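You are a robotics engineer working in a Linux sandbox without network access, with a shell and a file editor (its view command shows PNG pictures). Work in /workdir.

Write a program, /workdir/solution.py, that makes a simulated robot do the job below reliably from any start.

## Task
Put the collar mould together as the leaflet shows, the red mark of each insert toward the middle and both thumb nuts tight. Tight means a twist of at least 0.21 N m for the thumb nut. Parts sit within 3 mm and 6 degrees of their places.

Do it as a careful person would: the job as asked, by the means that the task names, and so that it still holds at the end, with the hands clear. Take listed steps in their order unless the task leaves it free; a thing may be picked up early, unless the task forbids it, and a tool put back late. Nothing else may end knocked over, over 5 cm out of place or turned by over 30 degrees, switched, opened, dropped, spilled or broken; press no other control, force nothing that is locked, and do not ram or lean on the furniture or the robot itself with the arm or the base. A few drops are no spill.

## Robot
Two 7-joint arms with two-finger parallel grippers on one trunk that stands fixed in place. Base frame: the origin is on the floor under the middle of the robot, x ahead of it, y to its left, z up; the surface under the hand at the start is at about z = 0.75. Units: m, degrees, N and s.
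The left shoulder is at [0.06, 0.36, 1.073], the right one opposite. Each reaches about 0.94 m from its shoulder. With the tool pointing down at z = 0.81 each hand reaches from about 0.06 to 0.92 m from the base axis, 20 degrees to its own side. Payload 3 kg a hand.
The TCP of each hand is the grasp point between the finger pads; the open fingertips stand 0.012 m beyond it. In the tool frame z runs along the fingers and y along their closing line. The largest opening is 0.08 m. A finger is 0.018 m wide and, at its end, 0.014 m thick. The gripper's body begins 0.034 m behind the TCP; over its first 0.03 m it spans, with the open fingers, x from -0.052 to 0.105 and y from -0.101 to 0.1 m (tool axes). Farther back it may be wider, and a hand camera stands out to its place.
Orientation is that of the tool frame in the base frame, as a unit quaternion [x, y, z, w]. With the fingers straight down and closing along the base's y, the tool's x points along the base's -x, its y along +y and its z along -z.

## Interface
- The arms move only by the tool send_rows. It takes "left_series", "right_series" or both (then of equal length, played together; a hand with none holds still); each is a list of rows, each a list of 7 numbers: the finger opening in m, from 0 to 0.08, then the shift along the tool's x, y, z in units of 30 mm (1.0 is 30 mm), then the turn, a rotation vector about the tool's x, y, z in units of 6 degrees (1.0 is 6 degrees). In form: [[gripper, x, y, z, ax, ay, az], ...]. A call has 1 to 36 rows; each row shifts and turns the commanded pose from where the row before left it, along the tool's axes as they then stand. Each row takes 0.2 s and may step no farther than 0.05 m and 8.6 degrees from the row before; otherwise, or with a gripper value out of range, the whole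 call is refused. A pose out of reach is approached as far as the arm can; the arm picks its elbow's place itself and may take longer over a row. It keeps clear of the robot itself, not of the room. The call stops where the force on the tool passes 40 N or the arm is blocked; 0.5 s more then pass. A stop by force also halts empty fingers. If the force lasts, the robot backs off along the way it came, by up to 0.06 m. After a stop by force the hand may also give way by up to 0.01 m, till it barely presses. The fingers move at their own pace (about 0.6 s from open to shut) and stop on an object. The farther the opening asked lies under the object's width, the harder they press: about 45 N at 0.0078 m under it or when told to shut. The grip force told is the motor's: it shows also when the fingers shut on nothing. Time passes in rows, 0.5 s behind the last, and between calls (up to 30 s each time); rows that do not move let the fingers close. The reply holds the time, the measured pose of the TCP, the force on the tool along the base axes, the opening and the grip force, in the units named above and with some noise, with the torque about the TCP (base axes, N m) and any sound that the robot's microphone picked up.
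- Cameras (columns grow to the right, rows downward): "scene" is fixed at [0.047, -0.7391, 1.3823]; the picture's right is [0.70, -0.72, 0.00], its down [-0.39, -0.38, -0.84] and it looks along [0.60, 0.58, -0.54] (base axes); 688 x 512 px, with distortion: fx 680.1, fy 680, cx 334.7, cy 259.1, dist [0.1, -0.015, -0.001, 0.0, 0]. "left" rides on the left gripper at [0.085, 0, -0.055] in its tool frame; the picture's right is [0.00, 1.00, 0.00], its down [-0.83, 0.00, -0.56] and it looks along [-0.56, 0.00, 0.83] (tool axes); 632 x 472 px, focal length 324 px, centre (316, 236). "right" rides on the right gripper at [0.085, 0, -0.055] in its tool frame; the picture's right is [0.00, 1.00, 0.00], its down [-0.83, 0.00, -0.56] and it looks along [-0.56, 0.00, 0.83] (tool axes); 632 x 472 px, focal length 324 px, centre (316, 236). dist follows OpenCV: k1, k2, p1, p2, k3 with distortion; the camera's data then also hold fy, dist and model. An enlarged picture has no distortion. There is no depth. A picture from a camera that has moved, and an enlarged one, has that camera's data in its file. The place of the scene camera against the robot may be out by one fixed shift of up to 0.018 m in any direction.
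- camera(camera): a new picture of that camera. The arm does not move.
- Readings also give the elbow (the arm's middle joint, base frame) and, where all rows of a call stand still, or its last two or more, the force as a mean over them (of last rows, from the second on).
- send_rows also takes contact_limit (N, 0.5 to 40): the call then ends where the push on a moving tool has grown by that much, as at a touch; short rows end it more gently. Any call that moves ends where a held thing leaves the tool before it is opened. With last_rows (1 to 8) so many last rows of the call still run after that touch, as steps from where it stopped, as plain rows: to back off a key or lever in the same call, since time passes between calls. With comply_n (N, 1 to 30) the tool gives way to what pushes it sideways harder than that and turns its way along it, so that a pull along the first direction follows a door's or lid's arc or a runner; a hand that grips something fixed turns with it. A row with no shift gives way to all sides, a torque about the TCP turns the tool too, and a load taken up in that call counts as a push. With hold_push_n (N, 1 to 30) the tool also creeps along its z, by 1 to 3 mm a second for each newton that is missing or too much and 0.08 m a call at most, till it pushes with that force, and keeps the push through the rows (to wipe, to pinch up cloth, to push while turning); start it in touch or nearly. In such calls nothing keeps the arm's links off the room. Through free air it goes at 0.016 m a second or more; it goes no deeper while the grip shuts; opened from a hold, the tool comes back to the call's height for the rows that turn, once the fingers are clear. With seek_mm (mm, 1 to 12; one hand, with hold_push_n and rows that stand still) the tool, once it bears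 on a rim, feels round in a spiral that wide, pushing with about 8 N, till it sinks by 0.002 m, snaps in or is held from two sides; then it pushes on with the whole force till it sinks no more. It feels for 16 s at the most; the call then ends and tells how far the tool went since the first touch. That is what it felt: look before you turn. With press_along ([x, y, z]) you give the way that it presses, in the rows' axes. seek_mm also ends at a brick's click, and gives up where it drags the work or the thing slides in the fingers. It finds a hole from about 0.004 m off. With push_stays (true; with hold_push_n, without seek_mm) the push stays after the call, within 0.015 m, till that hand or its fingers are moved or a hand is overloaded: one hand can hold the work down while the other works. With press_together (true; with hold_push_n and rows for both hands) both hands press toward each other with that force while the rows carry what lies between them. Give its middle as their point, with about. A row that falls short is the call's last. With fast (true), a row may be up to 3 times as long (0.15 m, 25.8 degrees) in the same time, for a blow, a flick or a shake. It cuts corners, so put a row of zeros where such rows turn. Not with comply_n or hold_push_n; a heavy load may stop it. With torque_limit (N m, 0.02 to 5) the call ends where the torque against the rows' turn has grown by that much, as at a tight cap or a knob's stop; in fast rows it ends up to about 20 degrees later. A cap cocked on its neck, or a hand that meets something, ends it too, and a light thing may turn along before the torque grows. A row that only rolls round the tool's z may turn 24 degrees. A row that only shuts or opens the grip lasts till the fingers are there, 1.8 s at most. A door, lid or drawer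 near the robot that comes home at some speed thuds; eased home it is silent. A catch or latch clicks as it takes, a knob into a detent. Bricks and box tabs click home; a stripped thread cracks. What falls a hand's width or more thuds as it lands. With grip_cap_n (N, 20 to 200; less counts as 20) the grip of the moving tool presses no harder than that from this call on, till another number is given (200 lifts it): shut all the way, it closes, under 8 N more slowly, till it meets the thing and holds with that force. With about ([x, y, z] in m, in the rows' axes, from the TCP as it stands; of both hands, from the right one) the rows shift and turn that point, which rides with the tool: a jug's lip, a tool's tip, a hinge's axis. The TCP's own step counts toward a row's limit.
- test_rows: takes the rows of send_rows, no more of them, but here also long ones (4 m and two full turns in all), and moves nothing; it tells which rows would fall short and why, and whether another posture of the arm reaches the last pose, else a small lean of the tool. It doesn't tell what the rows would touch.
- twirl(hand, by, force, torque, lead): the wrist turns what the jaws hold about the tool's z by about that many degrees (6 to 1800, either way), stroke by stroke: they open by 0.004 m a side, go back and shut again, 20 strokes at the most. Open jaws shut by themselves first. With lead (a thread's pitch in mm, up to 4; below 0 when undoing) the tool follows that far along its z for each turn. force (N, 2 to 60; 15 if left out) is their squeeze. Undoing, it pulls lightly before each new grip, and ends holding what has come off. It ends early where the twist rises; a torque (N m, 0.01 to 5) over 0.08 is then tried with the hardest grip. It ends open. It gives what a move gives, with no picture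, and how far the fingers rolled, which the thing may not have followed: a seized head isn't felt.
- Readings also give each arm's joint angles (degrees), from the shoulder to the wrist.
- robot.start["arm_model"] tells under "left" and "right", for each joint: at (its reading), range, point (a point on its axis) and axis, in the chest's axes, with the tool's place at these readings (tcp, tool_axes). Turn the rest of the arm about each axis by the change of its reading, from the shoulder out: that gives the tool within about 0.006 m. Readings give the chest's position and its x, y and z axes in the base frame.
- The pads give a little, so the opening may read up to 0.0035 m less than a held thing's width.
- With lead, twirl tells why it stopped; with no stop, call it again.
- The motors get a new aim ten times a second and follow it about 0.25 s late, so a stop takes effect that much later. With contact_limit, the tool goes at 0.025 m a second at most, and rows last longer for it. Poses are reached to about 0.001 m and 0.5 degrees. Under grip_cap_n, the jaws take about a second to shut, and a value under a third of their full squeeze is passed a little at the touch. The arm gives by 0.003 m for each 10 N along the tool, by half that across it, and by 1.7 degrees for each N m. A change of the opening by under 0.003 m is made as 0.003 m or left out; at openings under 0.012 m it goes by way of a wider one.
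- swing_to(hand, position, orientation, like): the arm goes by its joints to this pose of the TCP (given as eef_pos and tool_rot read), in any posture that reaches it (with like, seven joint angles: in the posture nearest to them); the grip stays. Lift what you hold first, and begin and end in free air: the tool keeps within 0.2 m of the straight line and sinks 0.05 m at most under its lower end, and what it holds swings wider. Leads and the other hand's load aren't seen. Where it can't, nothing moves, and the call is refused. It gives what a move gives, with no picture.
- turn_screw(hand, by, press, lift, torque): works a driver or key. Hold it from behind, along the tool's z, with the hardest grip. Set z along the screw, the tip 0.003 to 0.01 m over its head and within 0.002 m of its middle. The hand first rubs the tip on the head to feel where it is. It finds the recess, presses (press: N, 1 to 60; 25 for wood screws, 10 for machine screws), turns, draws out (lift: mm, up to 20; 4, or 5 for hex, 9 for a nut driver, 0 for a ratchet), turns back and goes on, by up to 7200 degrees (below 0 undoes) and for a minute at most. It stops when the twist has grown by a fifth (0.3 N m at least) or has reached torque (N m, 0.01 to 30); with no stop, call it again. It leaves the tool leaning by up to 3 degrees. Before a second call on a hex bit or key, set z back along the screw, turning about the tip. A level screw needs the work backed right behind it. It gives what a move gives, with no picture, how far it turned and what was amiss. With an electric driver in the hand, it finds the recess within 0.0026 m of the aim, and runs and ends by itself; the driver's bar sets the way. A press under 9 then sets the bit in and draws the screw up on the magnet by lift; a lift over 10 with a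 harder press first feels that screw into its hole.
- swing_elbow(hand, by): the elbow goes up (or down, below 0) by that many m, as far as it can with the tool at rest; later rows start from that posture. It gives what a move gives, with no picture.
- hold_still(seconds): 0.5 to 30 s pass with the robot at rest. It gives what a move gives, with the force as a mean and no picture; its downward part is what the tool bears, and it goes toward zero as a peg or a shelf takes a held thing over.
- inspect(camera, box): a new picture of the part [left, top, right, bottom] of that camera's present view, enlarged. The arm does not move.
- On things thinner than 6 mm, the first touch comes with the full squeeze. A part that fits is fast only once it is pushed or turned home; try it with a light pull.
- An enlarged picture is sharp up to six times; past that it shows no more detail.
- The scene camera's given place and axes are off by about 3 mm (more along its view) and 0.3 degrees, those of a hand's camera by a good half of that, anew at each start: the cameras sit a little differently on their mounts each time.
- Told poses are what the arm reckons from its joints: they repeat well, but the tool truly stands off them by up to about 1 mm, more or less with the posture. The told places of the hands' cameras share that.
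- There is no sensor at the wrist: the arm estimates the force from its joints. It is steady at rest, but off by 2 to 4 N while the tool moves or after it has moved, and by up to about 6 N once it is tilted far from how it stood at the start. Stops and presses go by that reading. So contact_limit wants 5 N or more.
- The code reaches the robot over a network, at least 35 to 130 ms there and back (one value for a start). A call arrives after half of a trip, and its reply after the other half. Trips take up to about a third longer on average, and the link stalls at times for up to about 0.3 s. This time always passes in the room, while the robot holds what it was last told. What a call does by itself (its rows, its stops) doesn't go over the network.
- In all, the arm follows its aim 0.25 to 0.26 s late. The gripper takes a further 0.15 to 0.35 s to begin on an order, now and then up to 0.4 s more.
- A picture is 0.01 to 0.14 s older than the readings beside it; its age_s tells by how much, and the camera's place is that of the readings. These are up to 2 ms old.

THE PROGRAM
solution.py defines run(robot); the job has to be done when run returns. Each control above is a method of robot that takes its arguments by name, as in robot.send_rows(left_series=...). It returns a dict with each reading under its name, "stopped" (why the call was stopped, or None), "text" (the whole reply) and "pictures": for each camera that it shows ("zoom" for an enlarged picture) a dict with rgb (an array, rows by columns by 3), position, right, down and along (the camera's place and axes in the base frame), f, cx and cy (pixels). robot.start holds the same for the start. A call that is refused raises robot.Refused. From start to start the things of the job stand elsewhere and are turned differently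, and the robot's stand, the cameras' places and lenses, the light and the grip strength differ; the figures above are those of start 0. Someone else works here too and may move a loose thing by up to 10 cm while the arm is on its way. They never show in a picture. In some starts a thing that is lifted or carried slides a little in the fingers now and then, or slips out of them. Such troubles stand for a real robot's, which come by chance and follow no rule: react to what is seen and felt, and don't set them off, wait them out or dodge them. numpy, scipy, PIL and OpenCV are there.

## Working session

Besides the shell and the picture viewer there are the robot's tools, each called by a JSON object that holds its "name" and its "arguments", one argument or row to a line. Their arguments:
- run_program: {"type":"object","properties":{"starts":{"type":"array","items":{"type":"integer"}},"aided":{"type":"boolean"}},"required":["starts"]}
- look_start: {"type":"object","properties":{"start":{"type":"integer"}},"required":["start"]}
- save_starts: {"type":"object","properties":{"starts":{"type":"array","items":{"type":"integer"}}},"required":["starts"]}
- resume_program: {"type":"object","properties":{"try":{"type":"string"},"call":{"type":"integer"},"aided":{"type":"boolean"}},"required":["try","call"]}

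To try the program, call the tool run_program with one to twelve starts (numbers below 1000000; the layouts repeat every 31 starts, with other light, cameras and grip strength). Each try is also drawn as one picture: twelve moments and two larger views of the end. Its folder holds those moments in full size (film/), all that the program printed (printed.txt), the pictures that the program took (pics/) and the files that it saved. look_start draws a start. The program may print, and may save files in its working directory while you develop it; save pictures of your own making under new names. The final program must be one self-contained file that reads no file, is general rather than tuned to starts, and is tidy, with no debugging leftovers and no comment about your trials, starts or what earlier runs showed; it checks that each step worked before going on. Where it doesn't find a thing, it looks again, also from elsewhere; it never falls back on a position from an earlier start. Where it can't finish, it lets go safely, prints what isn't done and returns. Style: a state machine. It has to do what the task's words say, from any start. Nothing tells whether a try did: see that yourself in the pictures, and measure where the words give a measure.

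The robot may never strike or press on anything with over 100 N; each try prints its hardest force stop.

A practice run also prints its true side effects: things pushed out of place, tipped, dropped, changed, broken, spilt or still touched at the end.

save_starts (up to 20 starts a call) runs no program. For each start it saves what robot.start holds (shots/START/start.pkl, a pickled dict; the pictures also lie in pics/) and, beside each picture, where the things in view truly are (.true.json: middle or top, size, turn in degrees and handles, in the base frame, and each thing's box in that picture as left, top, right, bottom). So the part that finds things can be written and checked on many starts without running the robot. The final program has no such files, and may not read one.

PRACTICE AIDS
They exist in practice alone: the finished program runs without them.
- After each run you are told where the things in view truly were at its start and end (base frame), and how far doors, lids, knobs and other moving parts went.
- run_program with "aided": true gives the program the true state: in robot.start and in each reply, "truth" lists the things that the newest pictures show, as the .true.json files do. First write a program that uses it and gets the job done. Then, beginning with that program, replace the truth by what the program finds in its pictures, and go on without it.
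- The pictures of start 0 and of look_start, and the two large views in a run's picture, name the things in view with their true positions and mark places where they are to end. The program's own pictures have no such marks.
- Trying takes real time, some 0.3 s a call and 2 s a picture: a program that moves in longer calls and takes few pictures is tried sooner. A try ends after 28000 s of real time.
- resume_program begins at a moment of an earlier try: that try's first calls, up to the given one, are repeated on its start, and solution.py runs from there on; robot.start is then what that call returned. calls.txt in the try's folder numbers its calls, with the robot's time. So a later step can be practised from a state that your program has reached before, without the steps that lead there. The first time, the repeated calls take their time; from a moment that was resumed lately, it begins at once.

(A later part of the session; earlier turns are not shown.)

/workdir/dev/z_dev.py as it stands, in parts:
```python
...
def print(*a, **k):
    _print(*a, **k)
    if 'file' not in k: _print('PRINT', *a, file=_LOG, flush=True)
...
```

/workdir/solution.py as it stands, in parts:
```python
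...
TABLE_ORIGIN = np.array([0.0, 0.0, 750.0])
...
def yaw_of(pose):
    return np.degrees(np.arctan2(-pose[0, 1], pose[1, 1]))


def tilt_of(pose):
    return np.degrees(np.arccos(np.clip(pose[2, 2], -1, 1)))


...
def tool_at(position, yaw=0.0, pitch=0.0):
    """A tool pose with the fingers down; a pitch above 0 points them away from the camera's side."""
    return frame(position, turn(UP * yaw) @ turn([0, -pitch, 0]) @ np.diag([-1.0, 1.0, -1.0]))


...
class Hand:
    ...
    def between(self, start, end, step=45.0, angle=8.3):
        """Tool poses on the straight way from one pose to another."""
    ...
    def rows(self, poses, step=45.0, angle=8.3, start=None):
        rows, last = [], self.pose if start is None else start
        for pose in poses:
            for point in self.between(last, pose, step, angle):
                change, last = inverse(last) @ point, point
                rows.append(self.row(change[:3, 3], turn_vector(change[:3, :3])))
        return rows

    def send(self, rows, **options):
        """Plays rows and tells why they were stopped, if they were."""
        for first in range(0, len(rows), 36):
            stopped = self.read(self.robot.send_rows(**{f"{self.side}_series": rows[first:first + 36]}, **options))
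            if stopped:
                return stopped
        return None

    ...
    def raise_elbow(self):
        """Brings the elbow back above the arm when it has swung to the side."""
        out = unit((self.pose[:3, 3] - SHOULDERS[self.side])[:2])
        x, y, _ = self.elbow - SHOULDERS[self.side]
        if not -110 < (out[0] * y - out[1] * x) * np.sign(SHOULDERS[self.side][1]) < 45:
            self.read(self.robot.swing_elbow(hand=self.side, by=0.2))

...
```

{"name": "resume_program", "arguments": {
  "try": "034_start5",
  "call": 623,
  "aided": true
}}

```text
start 5: the program ran to its end; ended at 790 s after 8 calls; force stops 0; side effects: none; picture: runs/035_start5/film.png
truly, at the start (base frame, m): mould base middle [0.59, -0.032, 0.785], turned 101.0 degrees; cavity insert middle [0.667, 0.144, 0.763], turned -167.0 degrees; core pin middle [0.627, -0.196, 0.774], turned -85.0 degrees; guide pin middle [0.788, -0.403, 0.77], turned 153.0 degrees; cavity insert middle [0.802, 0.238, 0.763], turned -16.0 degrees; core pin middle [0.63, -0.235, 0.774], turned -85.0 degrees; guide pin middle [0.559, -0.356, 0.77], turned 161.0 degrees; cover plate middle [0.521, 0.241, 0.756], turned -105.0 degrees; sprue bush middle [0.485, -0.451, 0.761], turned 160.0 degrees; thumb nut middle [0.745, -0.319, 0.759], turned -92.0 degrees; thumb nut middle [0.512, -0.332, 0.759], turned 137.0 degrees; leaflet middle [0.848, -0.028, 0.883], turned -84.0 degrees; pin block middle [0.634, -0.28, 0.758], turned -85.0 degrees
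truly, at the end (base frame, m): mould base middle [0.59, -0.032, 0.785], turned 101.0 degrees; cavity insert middle [0.597, -0.067, 0.779], turned 101.0 degrees; core pin middle [0.597, -0.067, 0.786], turned -79.0 degrees; guide pin middle [0.788, -0.403, 0.77], turned 153.0 degrees; cavity insert middle [0.584, 0.003, 0.779], turned -79.0 degrees; core pin middle [0.584, 0.004, 0.786], turned -34.0 degrees; guide pin middle [0.559, -0.356, 0.77], turned 161.0 degrees; cover plate middle [0.521, 0.241, 0.756], turned -105.0 degrees; sprue bush middle [0.485, -0.451, 0.761], turned 160.0 degrees; thumb nut middle [0.745, -0.319, 0.759], turned -92.0 degrees; thumb nut middle [0.512, -0.332, 0.759], turned 137.0 degrees; pin block middle [0.634, -0.28, 0.758], turned -85.0 degrees; leaflet middle [0.848, -0.028, 0.883], turned -84.0 degrees
], 'right_ft_force': [-0.3, 3.1, 1.2], 'right_torque': [-0.22, -0.04, -0.21], 'right_opening': 0.0234, 'right_grasp_force': 0.0, 'right_joint angles': [-2.4, 33.8, 12.2, 103.9, -164.1, -32.7, 112.6], 'right_elbow': [0.3029, -0.3531, 1.2911], 'right hand out of reach, approached as far as the arm can': 'row 6 (row 6: joint 5, 6 at its end (1 is at the shoulder); short by 0.016 m and 5.0 degrees)', "right joints allow a turn about the tool's z of": [10.0, -320.0]}
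[ 564.1 -213.9  110.7] time: 785.8
left_eef_pos: [0.6008, 0.2893, 1.1316]
left_tool_rot: [0.002, 1.0, 0.003, 0.0]
left_ft_force: [1.1, 0.6, -1.2]
left_mean force: [1.12, 0.69, -1.17]
left_torque: [-0.12, -0.01, 0.14]
left_o
[ 564.1 -213.9  110.6] time: 786.7
left_eef_pos: [0.6008, 0.2893, 1.1316]
left_tool_rot: [0.002, 1.0, 0.003, 0.0]
left_ft_force: [1.0, 0.6, -1.2]
left_mean force: [1.09, 0.68, -1.16]
left_torque: [-0.14, -0.01, 0.14]
left_o
test right hand would fall short: row 1, 2, 3, 4, 5, 6, 7, 8, 9, 10, 11 (row 1: joint 5, 6 at its end (1 is at the shoulder); short by 0.018 m and 4.0 degrees; another posture of the arm reaches the last pose)
11 [ 564.5 -216.1  117.5] time: 787.5
left_eef_pos: [0.6007, 0.2893, 1.1317]
left_tool_rot: [0.002, 1.0, 0.003, 0.0]
left_ft_force: [0.7, 1.5, -1.4]
left_torque: [-0.26, 0.04, 0.09]
left_opening: 0.0602
left_grasp_force: 0.0
left_joint angles: [26.4, -2.7, -18.5, 112.5, -1.2, 70.0, 8.1]
left_elbow: [0.1281, 0.355, 1.392]
right_eef_pos: [0.5645, -0.2161, 0.8675]
right_tool_rot: [-0.493, 0.855, 0.078, 0.14]
right_ft_force: [-0.9, 2.7, 0.8]
right_torque: [-0.15, 0.03, -0.26]
right_opening: 0.0234
right_grasp_force: 0.1
right_joint angles: [-1.0, 32.6, 10.7, 104.2, -164.0, -33.1, 114.9]
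right_elbow: [0.2991, -0.3488, 1.296]
right hand out of reach, approached as far as the arm can: row 1 (row 1: joint 5, 6 at its end (1 is at the shoulder); short by 0.018 m and 4.0 degrees)
right joints allow a turn about the tool's z of: [10.0, -320.0]
chest position: [-0.0, 0.0002, 1.0732]
chest axes: [[1.0, 0.0, 0.0001], [0.0, 1.0
[ 564.5 -216.1  117.6] time: 788.5
left_eef_pos: [0.6008, 0.2893, 1.1316]
left_tool_rot: [0.002, 1.0, 0.003, 0.0]
left_ft_force: [0.5, 1.5, -1.7]
left_mean force: [0.44, 1.52, -1.69]
left_torque: [-0.27, 0.01, 0.1]
left_ope
[ 564.5 -216.1  117.6] time: 789.5
left_eef_pos: [0.6008, 0.2893, 1.1316]
left_tool_rot: [0.002, 1.0, 0.003, 0.0]
left_ft_force: [0.4, 1.5, -1.7]
left_mean force: [0.42, 1.51, -1.69]
left_torque: [-0.26, 0.0, 0.1]
left_open
```

```bash
cd /workdir && python - <<'EOF'
import pickle,glob
s=pickle.load(open(sorted(glob.glob('shots/*/start.pkl'))[0],'rb'))
for side in ('left','right'):
    m=s['arm_model'][side]
    print(m if not isinstance(m,dict) else {k:(v if k!='joints' else '') for k,v in m.items()})
    for j in (m['joints'] if isinstance(m,dict) and 'joints' in m else []): print(j)
EOF
sed -n 660,684p runs/034_start5/log.txt | cut -c1-170
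```

```text
{'at': [19.67, 8.35, 4.71, 108.74, -0.83, 62.96, 24.66], 'range': [[-164.0, 164.0], [-99.0, 99.0], [-164.0, 164.0], [6.0, 174.0], [-164.0, 164.0], [-33.0, 179.0], [-209.0, 119.0]], 'point': [[0.06, 0.36, 0.0], [0.06, 0.36, 0.0], [0.1032, 0.3446, 0.3127], [0.1775, 0.3108, 0.3007], [0.5228, 0.1533, 0.1995], [0.5228, 0.1533, 0.1995], [0.6028, 0.1167, 0.0925]], 'axis': [[0.0, 0.0, -1.0], [0.3366, 0.9417, 0.0], [-0.1367, 0.0489, -0.9894], [0.412, 0.9111, -0.0119], [-0.8092, 0.3719, 0.4549], [0.418, 0.9085, 0.0009], [-0.0001, -0.001, 1.0]], 'slides': [False, False, False, False, False, False, False], 'tcp': [0.6028, 0.1168, -0.0075], 'tool_axes': [[-1.0, 0.0009, -0.0001], [0.0009, 1.0, 0.001], [0.0001, 0.001, -1.0]]}
{'at': [-8.32, -8.3, 0.54, 136.67, 0.1, 51.58, -7.85], 'range': [[-164.0, 164.0], [-99.0, 99.0], [-164.0, 164.0], [6.0, 174.0], [-164.0, 164.0], [-33.0, 179.0], [-209.0, 119.0]], 'point': [[0.06, -0.36, 0.0], [0.06, -0.36, 0.0], [0.0149, -0.3534, 0.3127], [0.0957, -0.3644, 0.3246], [0.4447, -0.4124, 0.1509], [0.4447, -0.4124, 0.1509], [0.532, -0.4244, 0.044]], 'axis': [[0.0, 0.0, 1.0], [0.1447, 0.9895, 0.0], [-0.1429, 0.0209, 0.9895], [0.1355, 0.9908, -0.0014], [0.7767, -0.1071, -0.6208], [0.1366, 0.9906, 0.0001], [0.0008, -0.0001, -1.0]], 'slides': [False, False, False, False, False, False, False], 'tcp': [0.5321, -0.4245, -0.056], 'tool_axes': [[-1.0, 0.0001, -0.0008], [0.0001, 1.0, -0.0001], [0.0008, -0.0001, -1.0]]}
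CARRY t=759 call 603
  #604 760.6 r send_4  (486.8 -228.2 91.7 y60.5 t44.2) o7.7 g36 F[ 1  0 -2] T-0.41 el[ 258 -282  571]  
  #605 762.5 r send_7  (516.6 -146.2 105.9 y37.7 t12.4) o7.7 g36 F[0 0 0] T-0.14 el[ 228 -301  597]  
  #606 764.5 r send_7  (546.3 -65.5 119.2 y15.5 t18.7) o7.7 g36 F[0 1 0] T-0.17 el[ 213 -269  597]  
  #607 767.0 r send_6  (571.0 5.7 131.0 y-3.8 t46.2) o7.7 g36 F[-2  1  1] T-0.06 el[106 -99 513]  
  #608 768.3 r swing0 {'by': 0.2} (571.2 4.8 130.5 y-4.0 t46.2) o7.7 g36 F[-2  2  1] T-0.04 el[ 127 -116  530]  
AIM t=768 call 608
  #609 769.3 r hold_0 {'seconds': 0.5} (571.1 5.0 130.5 y-3.8 t46.3) o7.7 g36 F[-2  1  1] T-0.04 el[ 127 -116  530]  
    fit v[160, 161] n96 (582.5 4.3 93.2 y-3.8 t1.3) moved [-0.3  0.  -1.6] share 0.67
    fit v[160, 161] n96 (590.7 3.8 93.2 y-3.8 t24.1) moved [ 2.3 -0.2 -0.2] share 0.68
    fit v[160, 161] n96 (591.7 3.7 93.0 y-3.9 t23.1) moved [ 1.  -0.1 -0.2] share 0.67
    fit v[160, 161] n96 (592.3 3.6 92.9 y-3.9 t22.0) moved [ 0.6 -0.  -0.1] share 0.73
    fit v[160] n1398 (590.7 -32.1 -0.0 y101.0 t0.0) moved [-0.1 -0.4 -0. ] share 0.76
    fit v[160, 161] n390 (584.3 3.7 16.0 y-79.0 t0.0) moved [ 0.5  0.2 -0. ] share 0.93
  hold [19.1  0.  34. ] axis [-42.3  -0. ] target (584.3 3.7 23.0 y-4.0 t0.0) tool (572.1 4.6 60.0 y-4.0 t47.6)
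LOWER t=769 call 611
  #612 771.9 r send_4  (572.6 5.2 83.0 y-4.1 t47.6) o7.7 g36 F[0 2 0] T-0.01 el[115 -74 471]  
  #613 772.7 r send_1  (571.8 5.0 76.0 y-4.1 t47.6) o7.7 g36 F[0 3 1] T-0.16 el[114 -70 463]  
  #614 774.5 r send_6 {'contact_limit': 8} (571.8 4.2 56.5 y-4.1 t47.6) o7.7 g36 F[-1  3  3] T-0.12 el[111 -60 442]  
RELEASE t=774 call 614
  #615 775.6 r send_1  (571.9 4.0 56.6 y-4.0 t47.7) o20.6 g0 F[-1  2  4] T-0.18 el[110 -60 441]  
  #616 777.8 r send_8  (572.3 3.4 145.2 y-4.1 t47.6) o20.6 g0 F[-1  3 -1] T-0.30 el[  98 -100  517]  
CHECK t=778 call 616
  #617 779.0 r hold_0 {'seconds': 0.5} (572.2 3.5 145.0 y-4.1 t47.6) o20.6 g0 F[-1  3 -1] T-0.29 el[ 98 -99 516]  
    fit v[162] n1398 (590.3 -32.3 -0.4 y101.0 t0.1) moved [ 0.3 -0.2 -0.4] share 0.71
```

```bash
cd /workdir && cat > dev/x9.py <<'EOF'
def run(robot):
    hand = Hand(robot, 'right'); hand.grip = 23.4
    home = robot.start['right_joint angles']
    J = {}
    rd = hand.read
    def read(r):
        J['j'] = r['right_joint angles']; J['s'] = r.get('right hand out of reach, approached as far as the arm can'); return rd(r)
    hand.read = read
    def show(t): print(t, np.round(hand.pose[:3, 3]), round(yaw_of(hand.pose)), round(180 - tilt_of(hand.pose)), np.round(J['j']).astype(int), J['s'] or '')
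    def go(goal, tag, elbow=True):
        way = hand.between(hand.pose, goal, 43, 8)
        for stretch in np.array_split(way, len(way) // 8 + 1):
            if elbow: hand.raise_elbow()
            hand.send(hand.rows(stretch)); show(tag)
            if J['s']: return
    def swing(goal, like):
        t0 = robot.hold_still(seconds=0.5)['time']
        try:
            r = robot.swing_to(hand='right', position=list((goal[:3, 3] + TABLE_ORIGIN) / 1000), orientation=list(Rotation.from_matrix(goal[:3, :3]).as_quat()), like=like)
            hand.read(r); show('swung %.1f' % (r['time'] - t0))
        except robot.Refused as e: print('refused', e)
    for elbow in (True, False):
        print('--- elbow', elbow)
        go(tool_at([486.8, -228.2, 130], 60.5, -44), 'a')
        go(tool_at([571, 5, 131], -4, 47), 'b', elbow)
        if elbow: hand.raise_elbow(); show('el')
        go(tool_at([571, 5, 100], -4, 47), 'c', False)
        go(tool_at([571, 5, 145], -4, 47), 'd', False)
        print(robot.test_rows(right_series=hand.rows([tool_at([560, -355, 110], 105)], 300, 60))['text'][:300])
        print(robot.test_rows(right_series=hand.rows([tool_at([571, 5, 145], -4, 0), tool_at([560, -355, 110], 105)], 300, 60))['text'][:300])
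        print(robot.test_rows(right_series=hand.rows([tool_at([571, 5, 280], -4, 47), tool_at([571, 5, 280], -4, 0), tool_at([560, -355, 110], 105)], 300, 60))['text'][:300])
        go(tool_at([560, -355, 130], 105, 0), 'e', elbow)
        swing(tool_at([520, -290, 380]), home)
EOF
cat src/[a-z]_*.py dev/x9.py > solution.py; python -m py_compile solution.py
```

```text
(no output)
```

{"name": "run_program", "arguments": {
  "starts": [5],
  "aided": true
}}

```text
start 5: the program ran to its end; ended at 47 s after 30 calls; force stops 0; side effects: none; picture: runs/036_start5/film.png
truly, at the start (base frame, m): mould base middle [0.59, -0.032, 0.785], turned 101.0 degrees; cavity insert middle [0.667, 0.144, 0.763], turned -167.0 degrees; core pin middle [0.627, -0.196, 0.774], turned -85.0 degrees; guide pin middle [0.788, -0.403, 0.77], turned 153.0 degrees; cavity insert middle [0.802, 0.238, 0.763], turned -16.0 degrees; core pin middle [0.63, -0.235, 0.774], turned -85.0 degrees; guide pin middle [0.559, -0.356, 0.77], turned 161.0 degrees; cover plate middle [0.521, 0.241, 0.756], turned -105.0 degrees; sprue bush middle [0.485, -0.451, 0.761], turned 160.0 degrees; thumb nut middle [0.745, -0.319, 0.759], turned -92.0 degrees; thumb nut middle [0.512, -0.332, 0.759], turned 137.0 degrees; leaflet middle [0.848, -0.028, 0.883], turned -84.0 degrees; pin block middle [0.634, -0.28, 0.758], turned -85.0 degrees
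truly, at the end (base frame, m): mould base middle [0.59, -0.032, 0.785], turned 101.0 degrees; cavity insert middle [0.667, 0.144, 0.763], turned -167.0 degrees; core pin middle [0.627, -0.196, 0.774], turned -85.0 degrees; guide pin middle [0.788, -0.403, 0.77], turned 153.0 degrees; cavity insert middle [0.802, 0.238, 0.763], turned -16.0 degrees; core pin middle [0.63, -0.235, 0.774], turned -85.0 degrees; guide pin middle [0.559, -0.356, 0.77], turned 161.0 degrees; cover plate middle [0.521, 0.241, 0.756], turned -105.0 degrees; sprue bush middle [0.485, -0.451, 0.761], turned 160.0 degrees; thumb nut middle [0.745, -0.319, 0.759], turned -92.0 degrees; thumb nut middle [0.512, -0.332, 0.759], turned 137.0 degrees; leaflet middle [0.848, -0.028, 0.883], turned -84.0 degrees; pin block middle [0.634, -0.28, 0.758], turned -85.0 degrees
--- elbow True
a [ 501. -350.  200.] 30 22 [ -5   3  10 132 -11  66 -19] 
a [ 490. -257.  147.] 53 38 [  6  17  16 124 -24  76 -17] row 6 (row 6: the arm would meet the other arm; short by 0.014 m and 4.0 degrees)
b [ 518. -170.  142.] 34 10 [  4  12  18 131  -8  48  -5] 
b [543. -81. 137.] 15 18 [ 20  15   7 136 -26  12  37] 
b [572.   3. 131.] -4 47 [ 91  43 -60 123 -65   1 119] 
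el [572.   3. 131.] -4 47 [ 91  43 -60 123 -65   1 119] row 1
c [571.   6. 100.] -4 47 [ 91  48 -60 121 -62  -2 120] 
d [570.   4. 146.] -4 47 [ 95  42 -63 126 -53   0 108] 
every row is in reach
right hand would fall short: row 1, 2, 3 (row 1: the arm would meet the other arm; short by 0.001 m and 39.0 degrees; another posture of the arm reaches the last pose)
right hand would fall short: row 1, 2, 3, 4 (row 1: the arm would meet the other arm; short by 0.099 m and 0.0 degrees; another posture of the arm reaches the last pose)
e [ 567. -120.  140.] 34 31 [ 60  33 -52 124 -89 -33  85] 
e [ 562. -203.  136.] 59 20 [  -2   30   13  105 -164  -33  117] row 5 (row 5: joint 5, 6, 7 at its end (1 is at the shoulder); short by 0.009 m and 3.0 degrees)
swung 4.7 [ 520. -290.  380.] 0 0 [-11 -17  18 128   6  69   4] 
--- elbow False
a [ 503. -259.  255.] 30 22 [ -6   1  21 125  -6  75 -13] 
a [ 493. -241.  178.] 48 36 [ -1  15  24 122 -20  79 -15] row 5 (row 5: the arm would meet the other arm; short by 0.014 m and 4.0 degrees)
b [ 520. -154.  163.] 30 6 [ -1  10  25 131  -7  46  -1] 
b [548. -67. 144.] 12 23 [ 21  15   7 134 -43  12  56] 
b [572.   4. 131.] -4 47 [ 91  42 -59 123 -65   1 118] 
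c [571.   5. 100.] -4 47 [ 92  50 -61 122 -60  -4 119] 
d [570.   7. 145.] -4 47 [ 95  42 -62 125 -51   1 106] 
every row is in reach
right hand would fall short: row 1, 2, 3 (row 1: the arm would meet the other arm; short by 0.002 m and 39.0 degrees; another posture of the arm reaches the last pose)
right hand would fall short: row 1, 2, 3, 4 (row 1: the arm would meet the other arm; short by 0.1 m and 0.0 degrees; another posture of the arm reaches the last pose)
e [ 567. -121.  140.] 34 31 [ 51  28 -42 125 -92 -26  83] 
e [ 564. -201.  136.] 58 20 [  -1   30   12  105 -164  -33  118] row 5 (row 5: joint 5, 6, 7 at its end (1 is at the shoulder); short by 0.009 m and 3.0 degrees)
swung 4.9 [ 520. -289.  380.] 0 0 [-11 -17  18 128   5  69   4]
```

```bash
cd /workdir; cat runs/036_start5/printed.txt
```

```text
--- elbow True
a [ 501. -350.  200.] 30 22 [ -5   3  10 132 -11  66 -19] 
a [ 490. -257.  147.] 53 38 [  6  17  16 124 -24  76 -17] row 6 (row 6: the arm would meet the other arm; short by 0.014 m and 4.0 degrees)
b [ 518. -170.  142.] 34 10 [  4  12  18 131  -8  48  -5] 
b [543. -81. 137.] 15 18 [ 20  15   7 136 -26  12  37] 
b [572.   3. 131.] -4 47 [ 91  43 -60 123 -65   1 119] 
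el [572.   3. 131.] -4 47 [ 91  43 -60 123 -65   1 119] row 1
c [571.   6. 100.] -4 47 [ 91  48 -60 121 -62  -2 120] 
d [570.   4. 146.] -4 47 [ 95  42 -63 126 -53   0 108] 
every row is in reach
right hand would fall short: row 1, 2, 3 (row 1: the arm would meet the other arm; short by 0.001 m and 39.0 degrees; another posture of the arm reaches the last pose)
right hand would fall short: row 1, 2, 3, 4 (row 1: the arm would meet the other arm; short by 0.099 m and 0.0 degrees; another posture of the arm reaches the last pose)
e [ 567. -120.  140.] 34 31 [ 60  33 -52 124 -89 -33  85] 
e [ 562. -203.  136.] 59 20 [  -2   30   13  105 -164  -33  117] row 5 (row 5: joint 5, 6, 7 at its end (1 is at the shoulder); short by 0.009 m and 3.0 degrees)
swung 4.7 [ 520. -290.  380.] 0 0 [-11 -17  18 128   6  69   4] 
--- elbow False
a [ 503. -259.  255.] 30 22 [ -6   1  21 125  -6  75 -13] 
a [ 493. -241.  178.] 48 36 [ -1  15  24 122 -20  79 -15] row 5 (row 5: the arm would meet the other arm; short by 0.014 m and 4.0 degrees)
b [ 520. -154.  163.] 30 6 [ -1  10  25 131  -7  46  -1] 
b [548. -67. 144.] 12 23 [ 21  15   7 134 -43  12  56] 
b [572.   4. 131.] -4 47 [ 91  42 -59 123 -65   1 118] 
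c [571.   5. 100.] -4 47 [ 92  50 -61 122 -60  -4 119] 
d [570.   7. 145.] -4 47 [ 95  42 -62 125 -51   1 106] 
every row is in reach
right hand would fall short: row 1, 2, 3 (row 1: the arm would meet the other arm; short by 0.002 m and 39.0 degrees; another posture of the arm reaches the last pose)
right hand would fall short: row 1, 2, 3, 4 (row 1: the arm would meet the other arm; short by 0.1 m and 0.0 degrees; another posture of the arm reaches the last pose)
e [ 567. -121.  140.] 34 31 [ 51  28 -42 125 -92 -26  83] 
e [ 564. -201.  136.] 58 20 [  -1   30   12  105 -164  -33  118] row 5 (row 5: joint 5, 6, 7 at its end (1 is at the shoulder); short by 0.009 m and 3.0 degrees)
swung 4.9 [ 520. -289.  380.] 0 0 [-11 -17  18 128   5  69   4] 
```

```bash
cd /workdir && cat src/c_models.py
```

```text
# ---------------------------------------------------------------- the parts

def fingers(opening):
    """Both fingers in the tool's frame, with the edges of their pads."""
    shape = Shape()
    for side in (-1, 1):
        def point(x, y, z):
            return x, side * (opening / 2 + y), z
        shape.line(point(9, 1, 9.5), point(9, 13, 9.5), 0.7)
        shape.line(point(9, 9.25, 8.5), point(9, 9.25, -4.5), 1).line(point(9, 14.1, 8.5), point(9, 14.1, -4.5), 1)
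        shape.line(point(9, 1, -5.3), point(9, 8, -5.3), 1).line(point(-9, 1, -5.3), point(-9, 5, -5.3), 1)
        shape.line(point(-9, 0, 0), point(-9, 0, -5), 1)
        shape.solid([point(x, y, z) for x in (-9, 9) for y in (0, 14.1) for z in (-5.3, 9.5)])
        shape.solid([point(x, y, -5.3) for x in (-9, 9) for y in (7, 16)]
                    + [point(x, y, -40) for x in (-13, 13) for y in (18, 36)])
    return shape


POCKET, GUIDE_HOLE, STUD = 36.3, 74.2, 98.3
CORE_HOLES = (-84.5, -45.0)
PIN_HEIGHT = 41.0
LEAFLET_SLOPE = 55.5
PRINTED_BUSH = (102.0, 26.6)


def base_shape():
    outline = rectangle(240, 96, 5)
    shape = Shape().loop(outline, 30, 3).prism(outline, 0, 30)
    for side in (-1, 1):
        shape.loop(hexagon(45.6, side * POCKET), 30).circle(13, 30, side * GUIDE_HOLE)
        shape.stem(18, 30, 42, side * STUD).stem(7.9, 42, 69, side * STUD).circle(18, 42, side * STUD, 16)
        shape.line((-9, side * 2.4, 42), (9, side * 2.4, 42), 1.2)
    return shape.loop(rectangle(19, 16), 42).prism(rectangle(19, 16), 30, 42)


def insert_shape():
    shape = Shape().loop(hexagon(43.4), 25.5, 1.5).loop(hexagon(43.8), 0.3, 1.5).loop(hexagon(30.6), 25.5, 1.5)
    for corner in hexagon(43.9):
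        shape.line((*corner, 2), (*corner, 24))
    return shape.circle(9.5, 18.4, sunken=True).circle(9.5, 0.2).prism(hexagon(43.6), 0.2, 25.4)


def pin_shape(diameter, tip):
    levels = ((tip, 0), (diameter, 3), (diameter, PIN_HEIGHT - 3), (tip, PIN_HEIGHT))
    shape = Shape().stem(diameter, 3, PIN_HEIGHT - 3)
    for width, z in levels:
        shape.circle(width, max(z, 0.3))
    return shape.solid(np.vstack([lifted(ring(width / 2, sides=8), z) for width, z in levels]))


def plate_shape():
    outline = rectangle(230, 55.6, 4)
    shape = Shape().loop(outline, 11.8, 3).circle(15.1, 11.8).prism(outline, 0, 11.6)
    for side in (-1, 1):
        shape.circle(10.9, 11.8, side * POCKET).circle(13.6, 11.8, side * GUIDE_HOLE).circle(10, 11.8, side * STUD)
    return shape


def bush_shape():
    shape = Shape().circle(23, 22.8, count=48).circle(24, 12, count=48).circle(10.9, 22.8).circle(13.8, 1.2)
    return shape.circle(12, 0.2).stem(24, 12, 22.4).stem(13.8, 0.4, 12)


def nut_shape():
    shape = Shape().circle(30, 17.7, count=48).circle(30.4, 8.2, count=48).circle(8.4, 17.9, count=32, sunken=True)
    return shape.circle(17, 0.2, count=32).circle(8.4, 0.2).stem(30.5, 8.4, 17.3).stem(17, 0.2, 8.4)


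def block_shape():
    shape = Shape().loop(rectangle(196, 52), 17, 3).prism(rectangle(196, 52), 0, 17)
    return shape.circle(13, 17)


def leaflet_shape():
    """The sloping sheet with its boldest print. Its foot runs along x, and it leans toward y."""
    sheet = Shape()
    sheet.add(Shape().loop(rectangle(172, 67, 3), 0, 5).loop(rectangle(164, 38), 0, 5), at(102, 47))
    sheet.add(Shape().circle(20, 0, -70.5, 12).circle(17, 0, 0, 12).circle(20, 0, 70.5, 12), at(102, 47))
    for a, b in (((-175, 52), (-175, 38)), ((-175, 38), (-48, 14)), ((-48, 14), (-31, 42))):
        sheet.line((*a, 0), (*b, 0), 4)
    shape = Shape().add(sheet, frame([0, 0, 0], turn([LEAFLET_SLOPE, 0, 0])))
    return shape.solid([(x, y, z) for x in (-213, 213) for y, z in ((0, 0), (195, 0), (195, 267), (183, 267))])


@dataclass(frozen=True, eq=False)
class Kind:
    name: str
    shape: Shape
    count: int
    tint: str
    period: float           # turn after which its outline repeats; 0 for a round thing
    top: float              # height of the face by which it is recognised
    face: np.ndarray        # outline of that face
    doubt: float            # share of its edges that has to be found
    width: float = 0.0      # between the fingers
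    hold: float = 0.0       # height of the grasp point above its foot
    sunk: float = 0.0       # length of its foot that the fingers have to leave free
    tilts: tuple = (0,)     # at which it can come to rest
    lean: float = 0.0       # from which it falls back on its foot

    @property
    def middle(self):
        return UP * self.shape.points[:, 2].max() / 2


BASE = Kind("mould base", base_shape(), 1, "steel", 180, 30, rectangle(240, 96, 5), 0.35, 18, 46)
BLOCK = Kind("pin block", block_shape(), 1, "blue", 180, 17, rectangle(196, 52), 0.45)
LEAFLET = Kind("leaflet", leaflet_shape(), 1, "copper", 360, 38.7, ring(6), 0.42)
PLATE = Kind("cover plate", plate_shape(), 1, "steel", 180, 11.8, rectangle(230, 56), 0.5, 56, 15)
INSERT = Kind("cavity insert", insert_shape(), 2, "brass", 60, 25.5, hexagon(43), 0.35, 44, 28, 4, (0, 90, 180), 30)
NUT = Kind("thumb nut", nut_shape(), 2, "brass", 0, 17.8, ring(14), 0.3, 30.5, 19, 7, (0, 48, 90, 180), 18)
BUSH = Kind("sprue bush", bush_shape(), 1, "copper", 0, 22.8, ring(11), 0.3, 24, 26, 12, (0, 67, 90, 180), 9)
GUIDE_PIN = Kind("guide pin", pin_shape(11.95, 8.6), 2, "black", 0, 38, ring(4), 0.2, 12, 37, 20, (0, 90))
CORE_PIN = Kind("core pin", pin_shape(9.05, 5.7), 2, "steel", 0, 38, ring(4), 0.16, 9, 40, 20, (0, 90))
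KINDS = (BASE, BLOCK, LEAFLET, PLATE, INSERT, NUT, BUSH, GUIDE_PIN, CORE_PIN)
PINS = (GUIDE_PIN, CORE_PIN)
END_FOR_END = frame(UP * PIN_HEIGHT, turn([180, 0, 0]))     # a pin is the same either way up
FLOORS = (0, 17, 30, 42, 54)    # the table and the tops of the pin block, the base, the inserts and the plate
PERCHES = (0, 8, 17, 24, 30, 36, 42, 48, 54, 62, 70)     # heights of the lowest point of a part that leans on them


def grounded(kind, rotation):
    """The pose of a part that is turned like this and rests on the table, its middle over the origin."""
    x, y, _ = rotation @ kind.middle
    return frame([-x, -y, -(kind.shape.corners() @ rotation[2]).min()], rotation)


@lru_cache(None)
def at_rest(kind, tilt):
    return grounded(kind, turn([0, tilt, 0]) @ turn(UP * 30 * (kind is INSERT and tilt == 90)))


def bearing(pose):
    """The direction along the table in which a part's top leans or, if it does not lean, its yaw."""
    return np.degrees(np.arctan2(pose[1, 2], pose[0, 2])) if 25 < tilt_of(pose) < 155 else yaw_of(pose)


def settled(kind, pose):
    """A measured pose, put right on the floor and at the tilt at which the part evidently rests."""
    x, y, z = apply(pose, kind.middle)
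    for floor, tilt in itertools.product(FLOORS, kind.tilts):
        rest = at(x, y, floor, bearing(pose)) @ at_rest(kind, tilt)
        if abs(tilt - tilt_of(pose)) < 6 and abs(apply(rest, kind.middle)[2] - z) < 2.5:
            return rest
    return pose


@dataclass(eq=False)
class Thing:
    kind: Kind
    pose: np.ndarray
    shape: Shape
    sure: bool = False      # it was seen closely from two sides

    @property
    def place(self):
        return self.pose[:3, 3]

    @property
    def middle(self):
        return apply(self.pose, self.kind.middle)

    @property
    def toppled(self):
        return tilt_of(self.pose) > 25


@dataclass(eq=False)
class Seat:
    """A part's place in the mould."""
    kind: Kind
    offset: np.ndarray      # in the base's frame
    entry: float            # height of the part's foot at which it meets the mould
    host: object = None     # the seat of the part that has the hole for it
    filled: bool = False
    tight: bool = False


def leaflet_steps():
    inserts = [Seat(INSERT, at(side * POCKET, 0, 16, 90 + side * 90), 30) for side in (-1, 1)]
    plate = Seat(PLATE, at(0, 0, 42), 70)
    return (inserts + [Seat(CORE_PIN, insert.offset, 35, insert) for insert in inserts]
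            + [Seat(GUIDE_PIN, at(side * GUIDE_HOLE, 0, 16), 30) for side in (-1, 1)]
            + [plate, Seat(BUSH, at(0, 0, 42), 54, plate)]
            + [Seat(NUT, at(side * STUD, 0, 63), 70) for side in (-1, 1)])


def of_kind(things, kind):
    return [thing for thing in things if thing.kind is kind]


def unmoved(kind, before, after):
    return any(span(a.place, b.place) < 5 for a in of_kind(before, kind) for b in of_kind(after, kind))


def among(shape, pose, others):
    """A shape at this pose, with the things around it that may hide its edges."""
    result = Shape().add(shape, np.eye(4))
    for other in others:
        if span(other.place, pose[:3, 3]) < 260:
            result.add(other.shape, inverse(pose) @ other.pose, edges=False)
    return result
```

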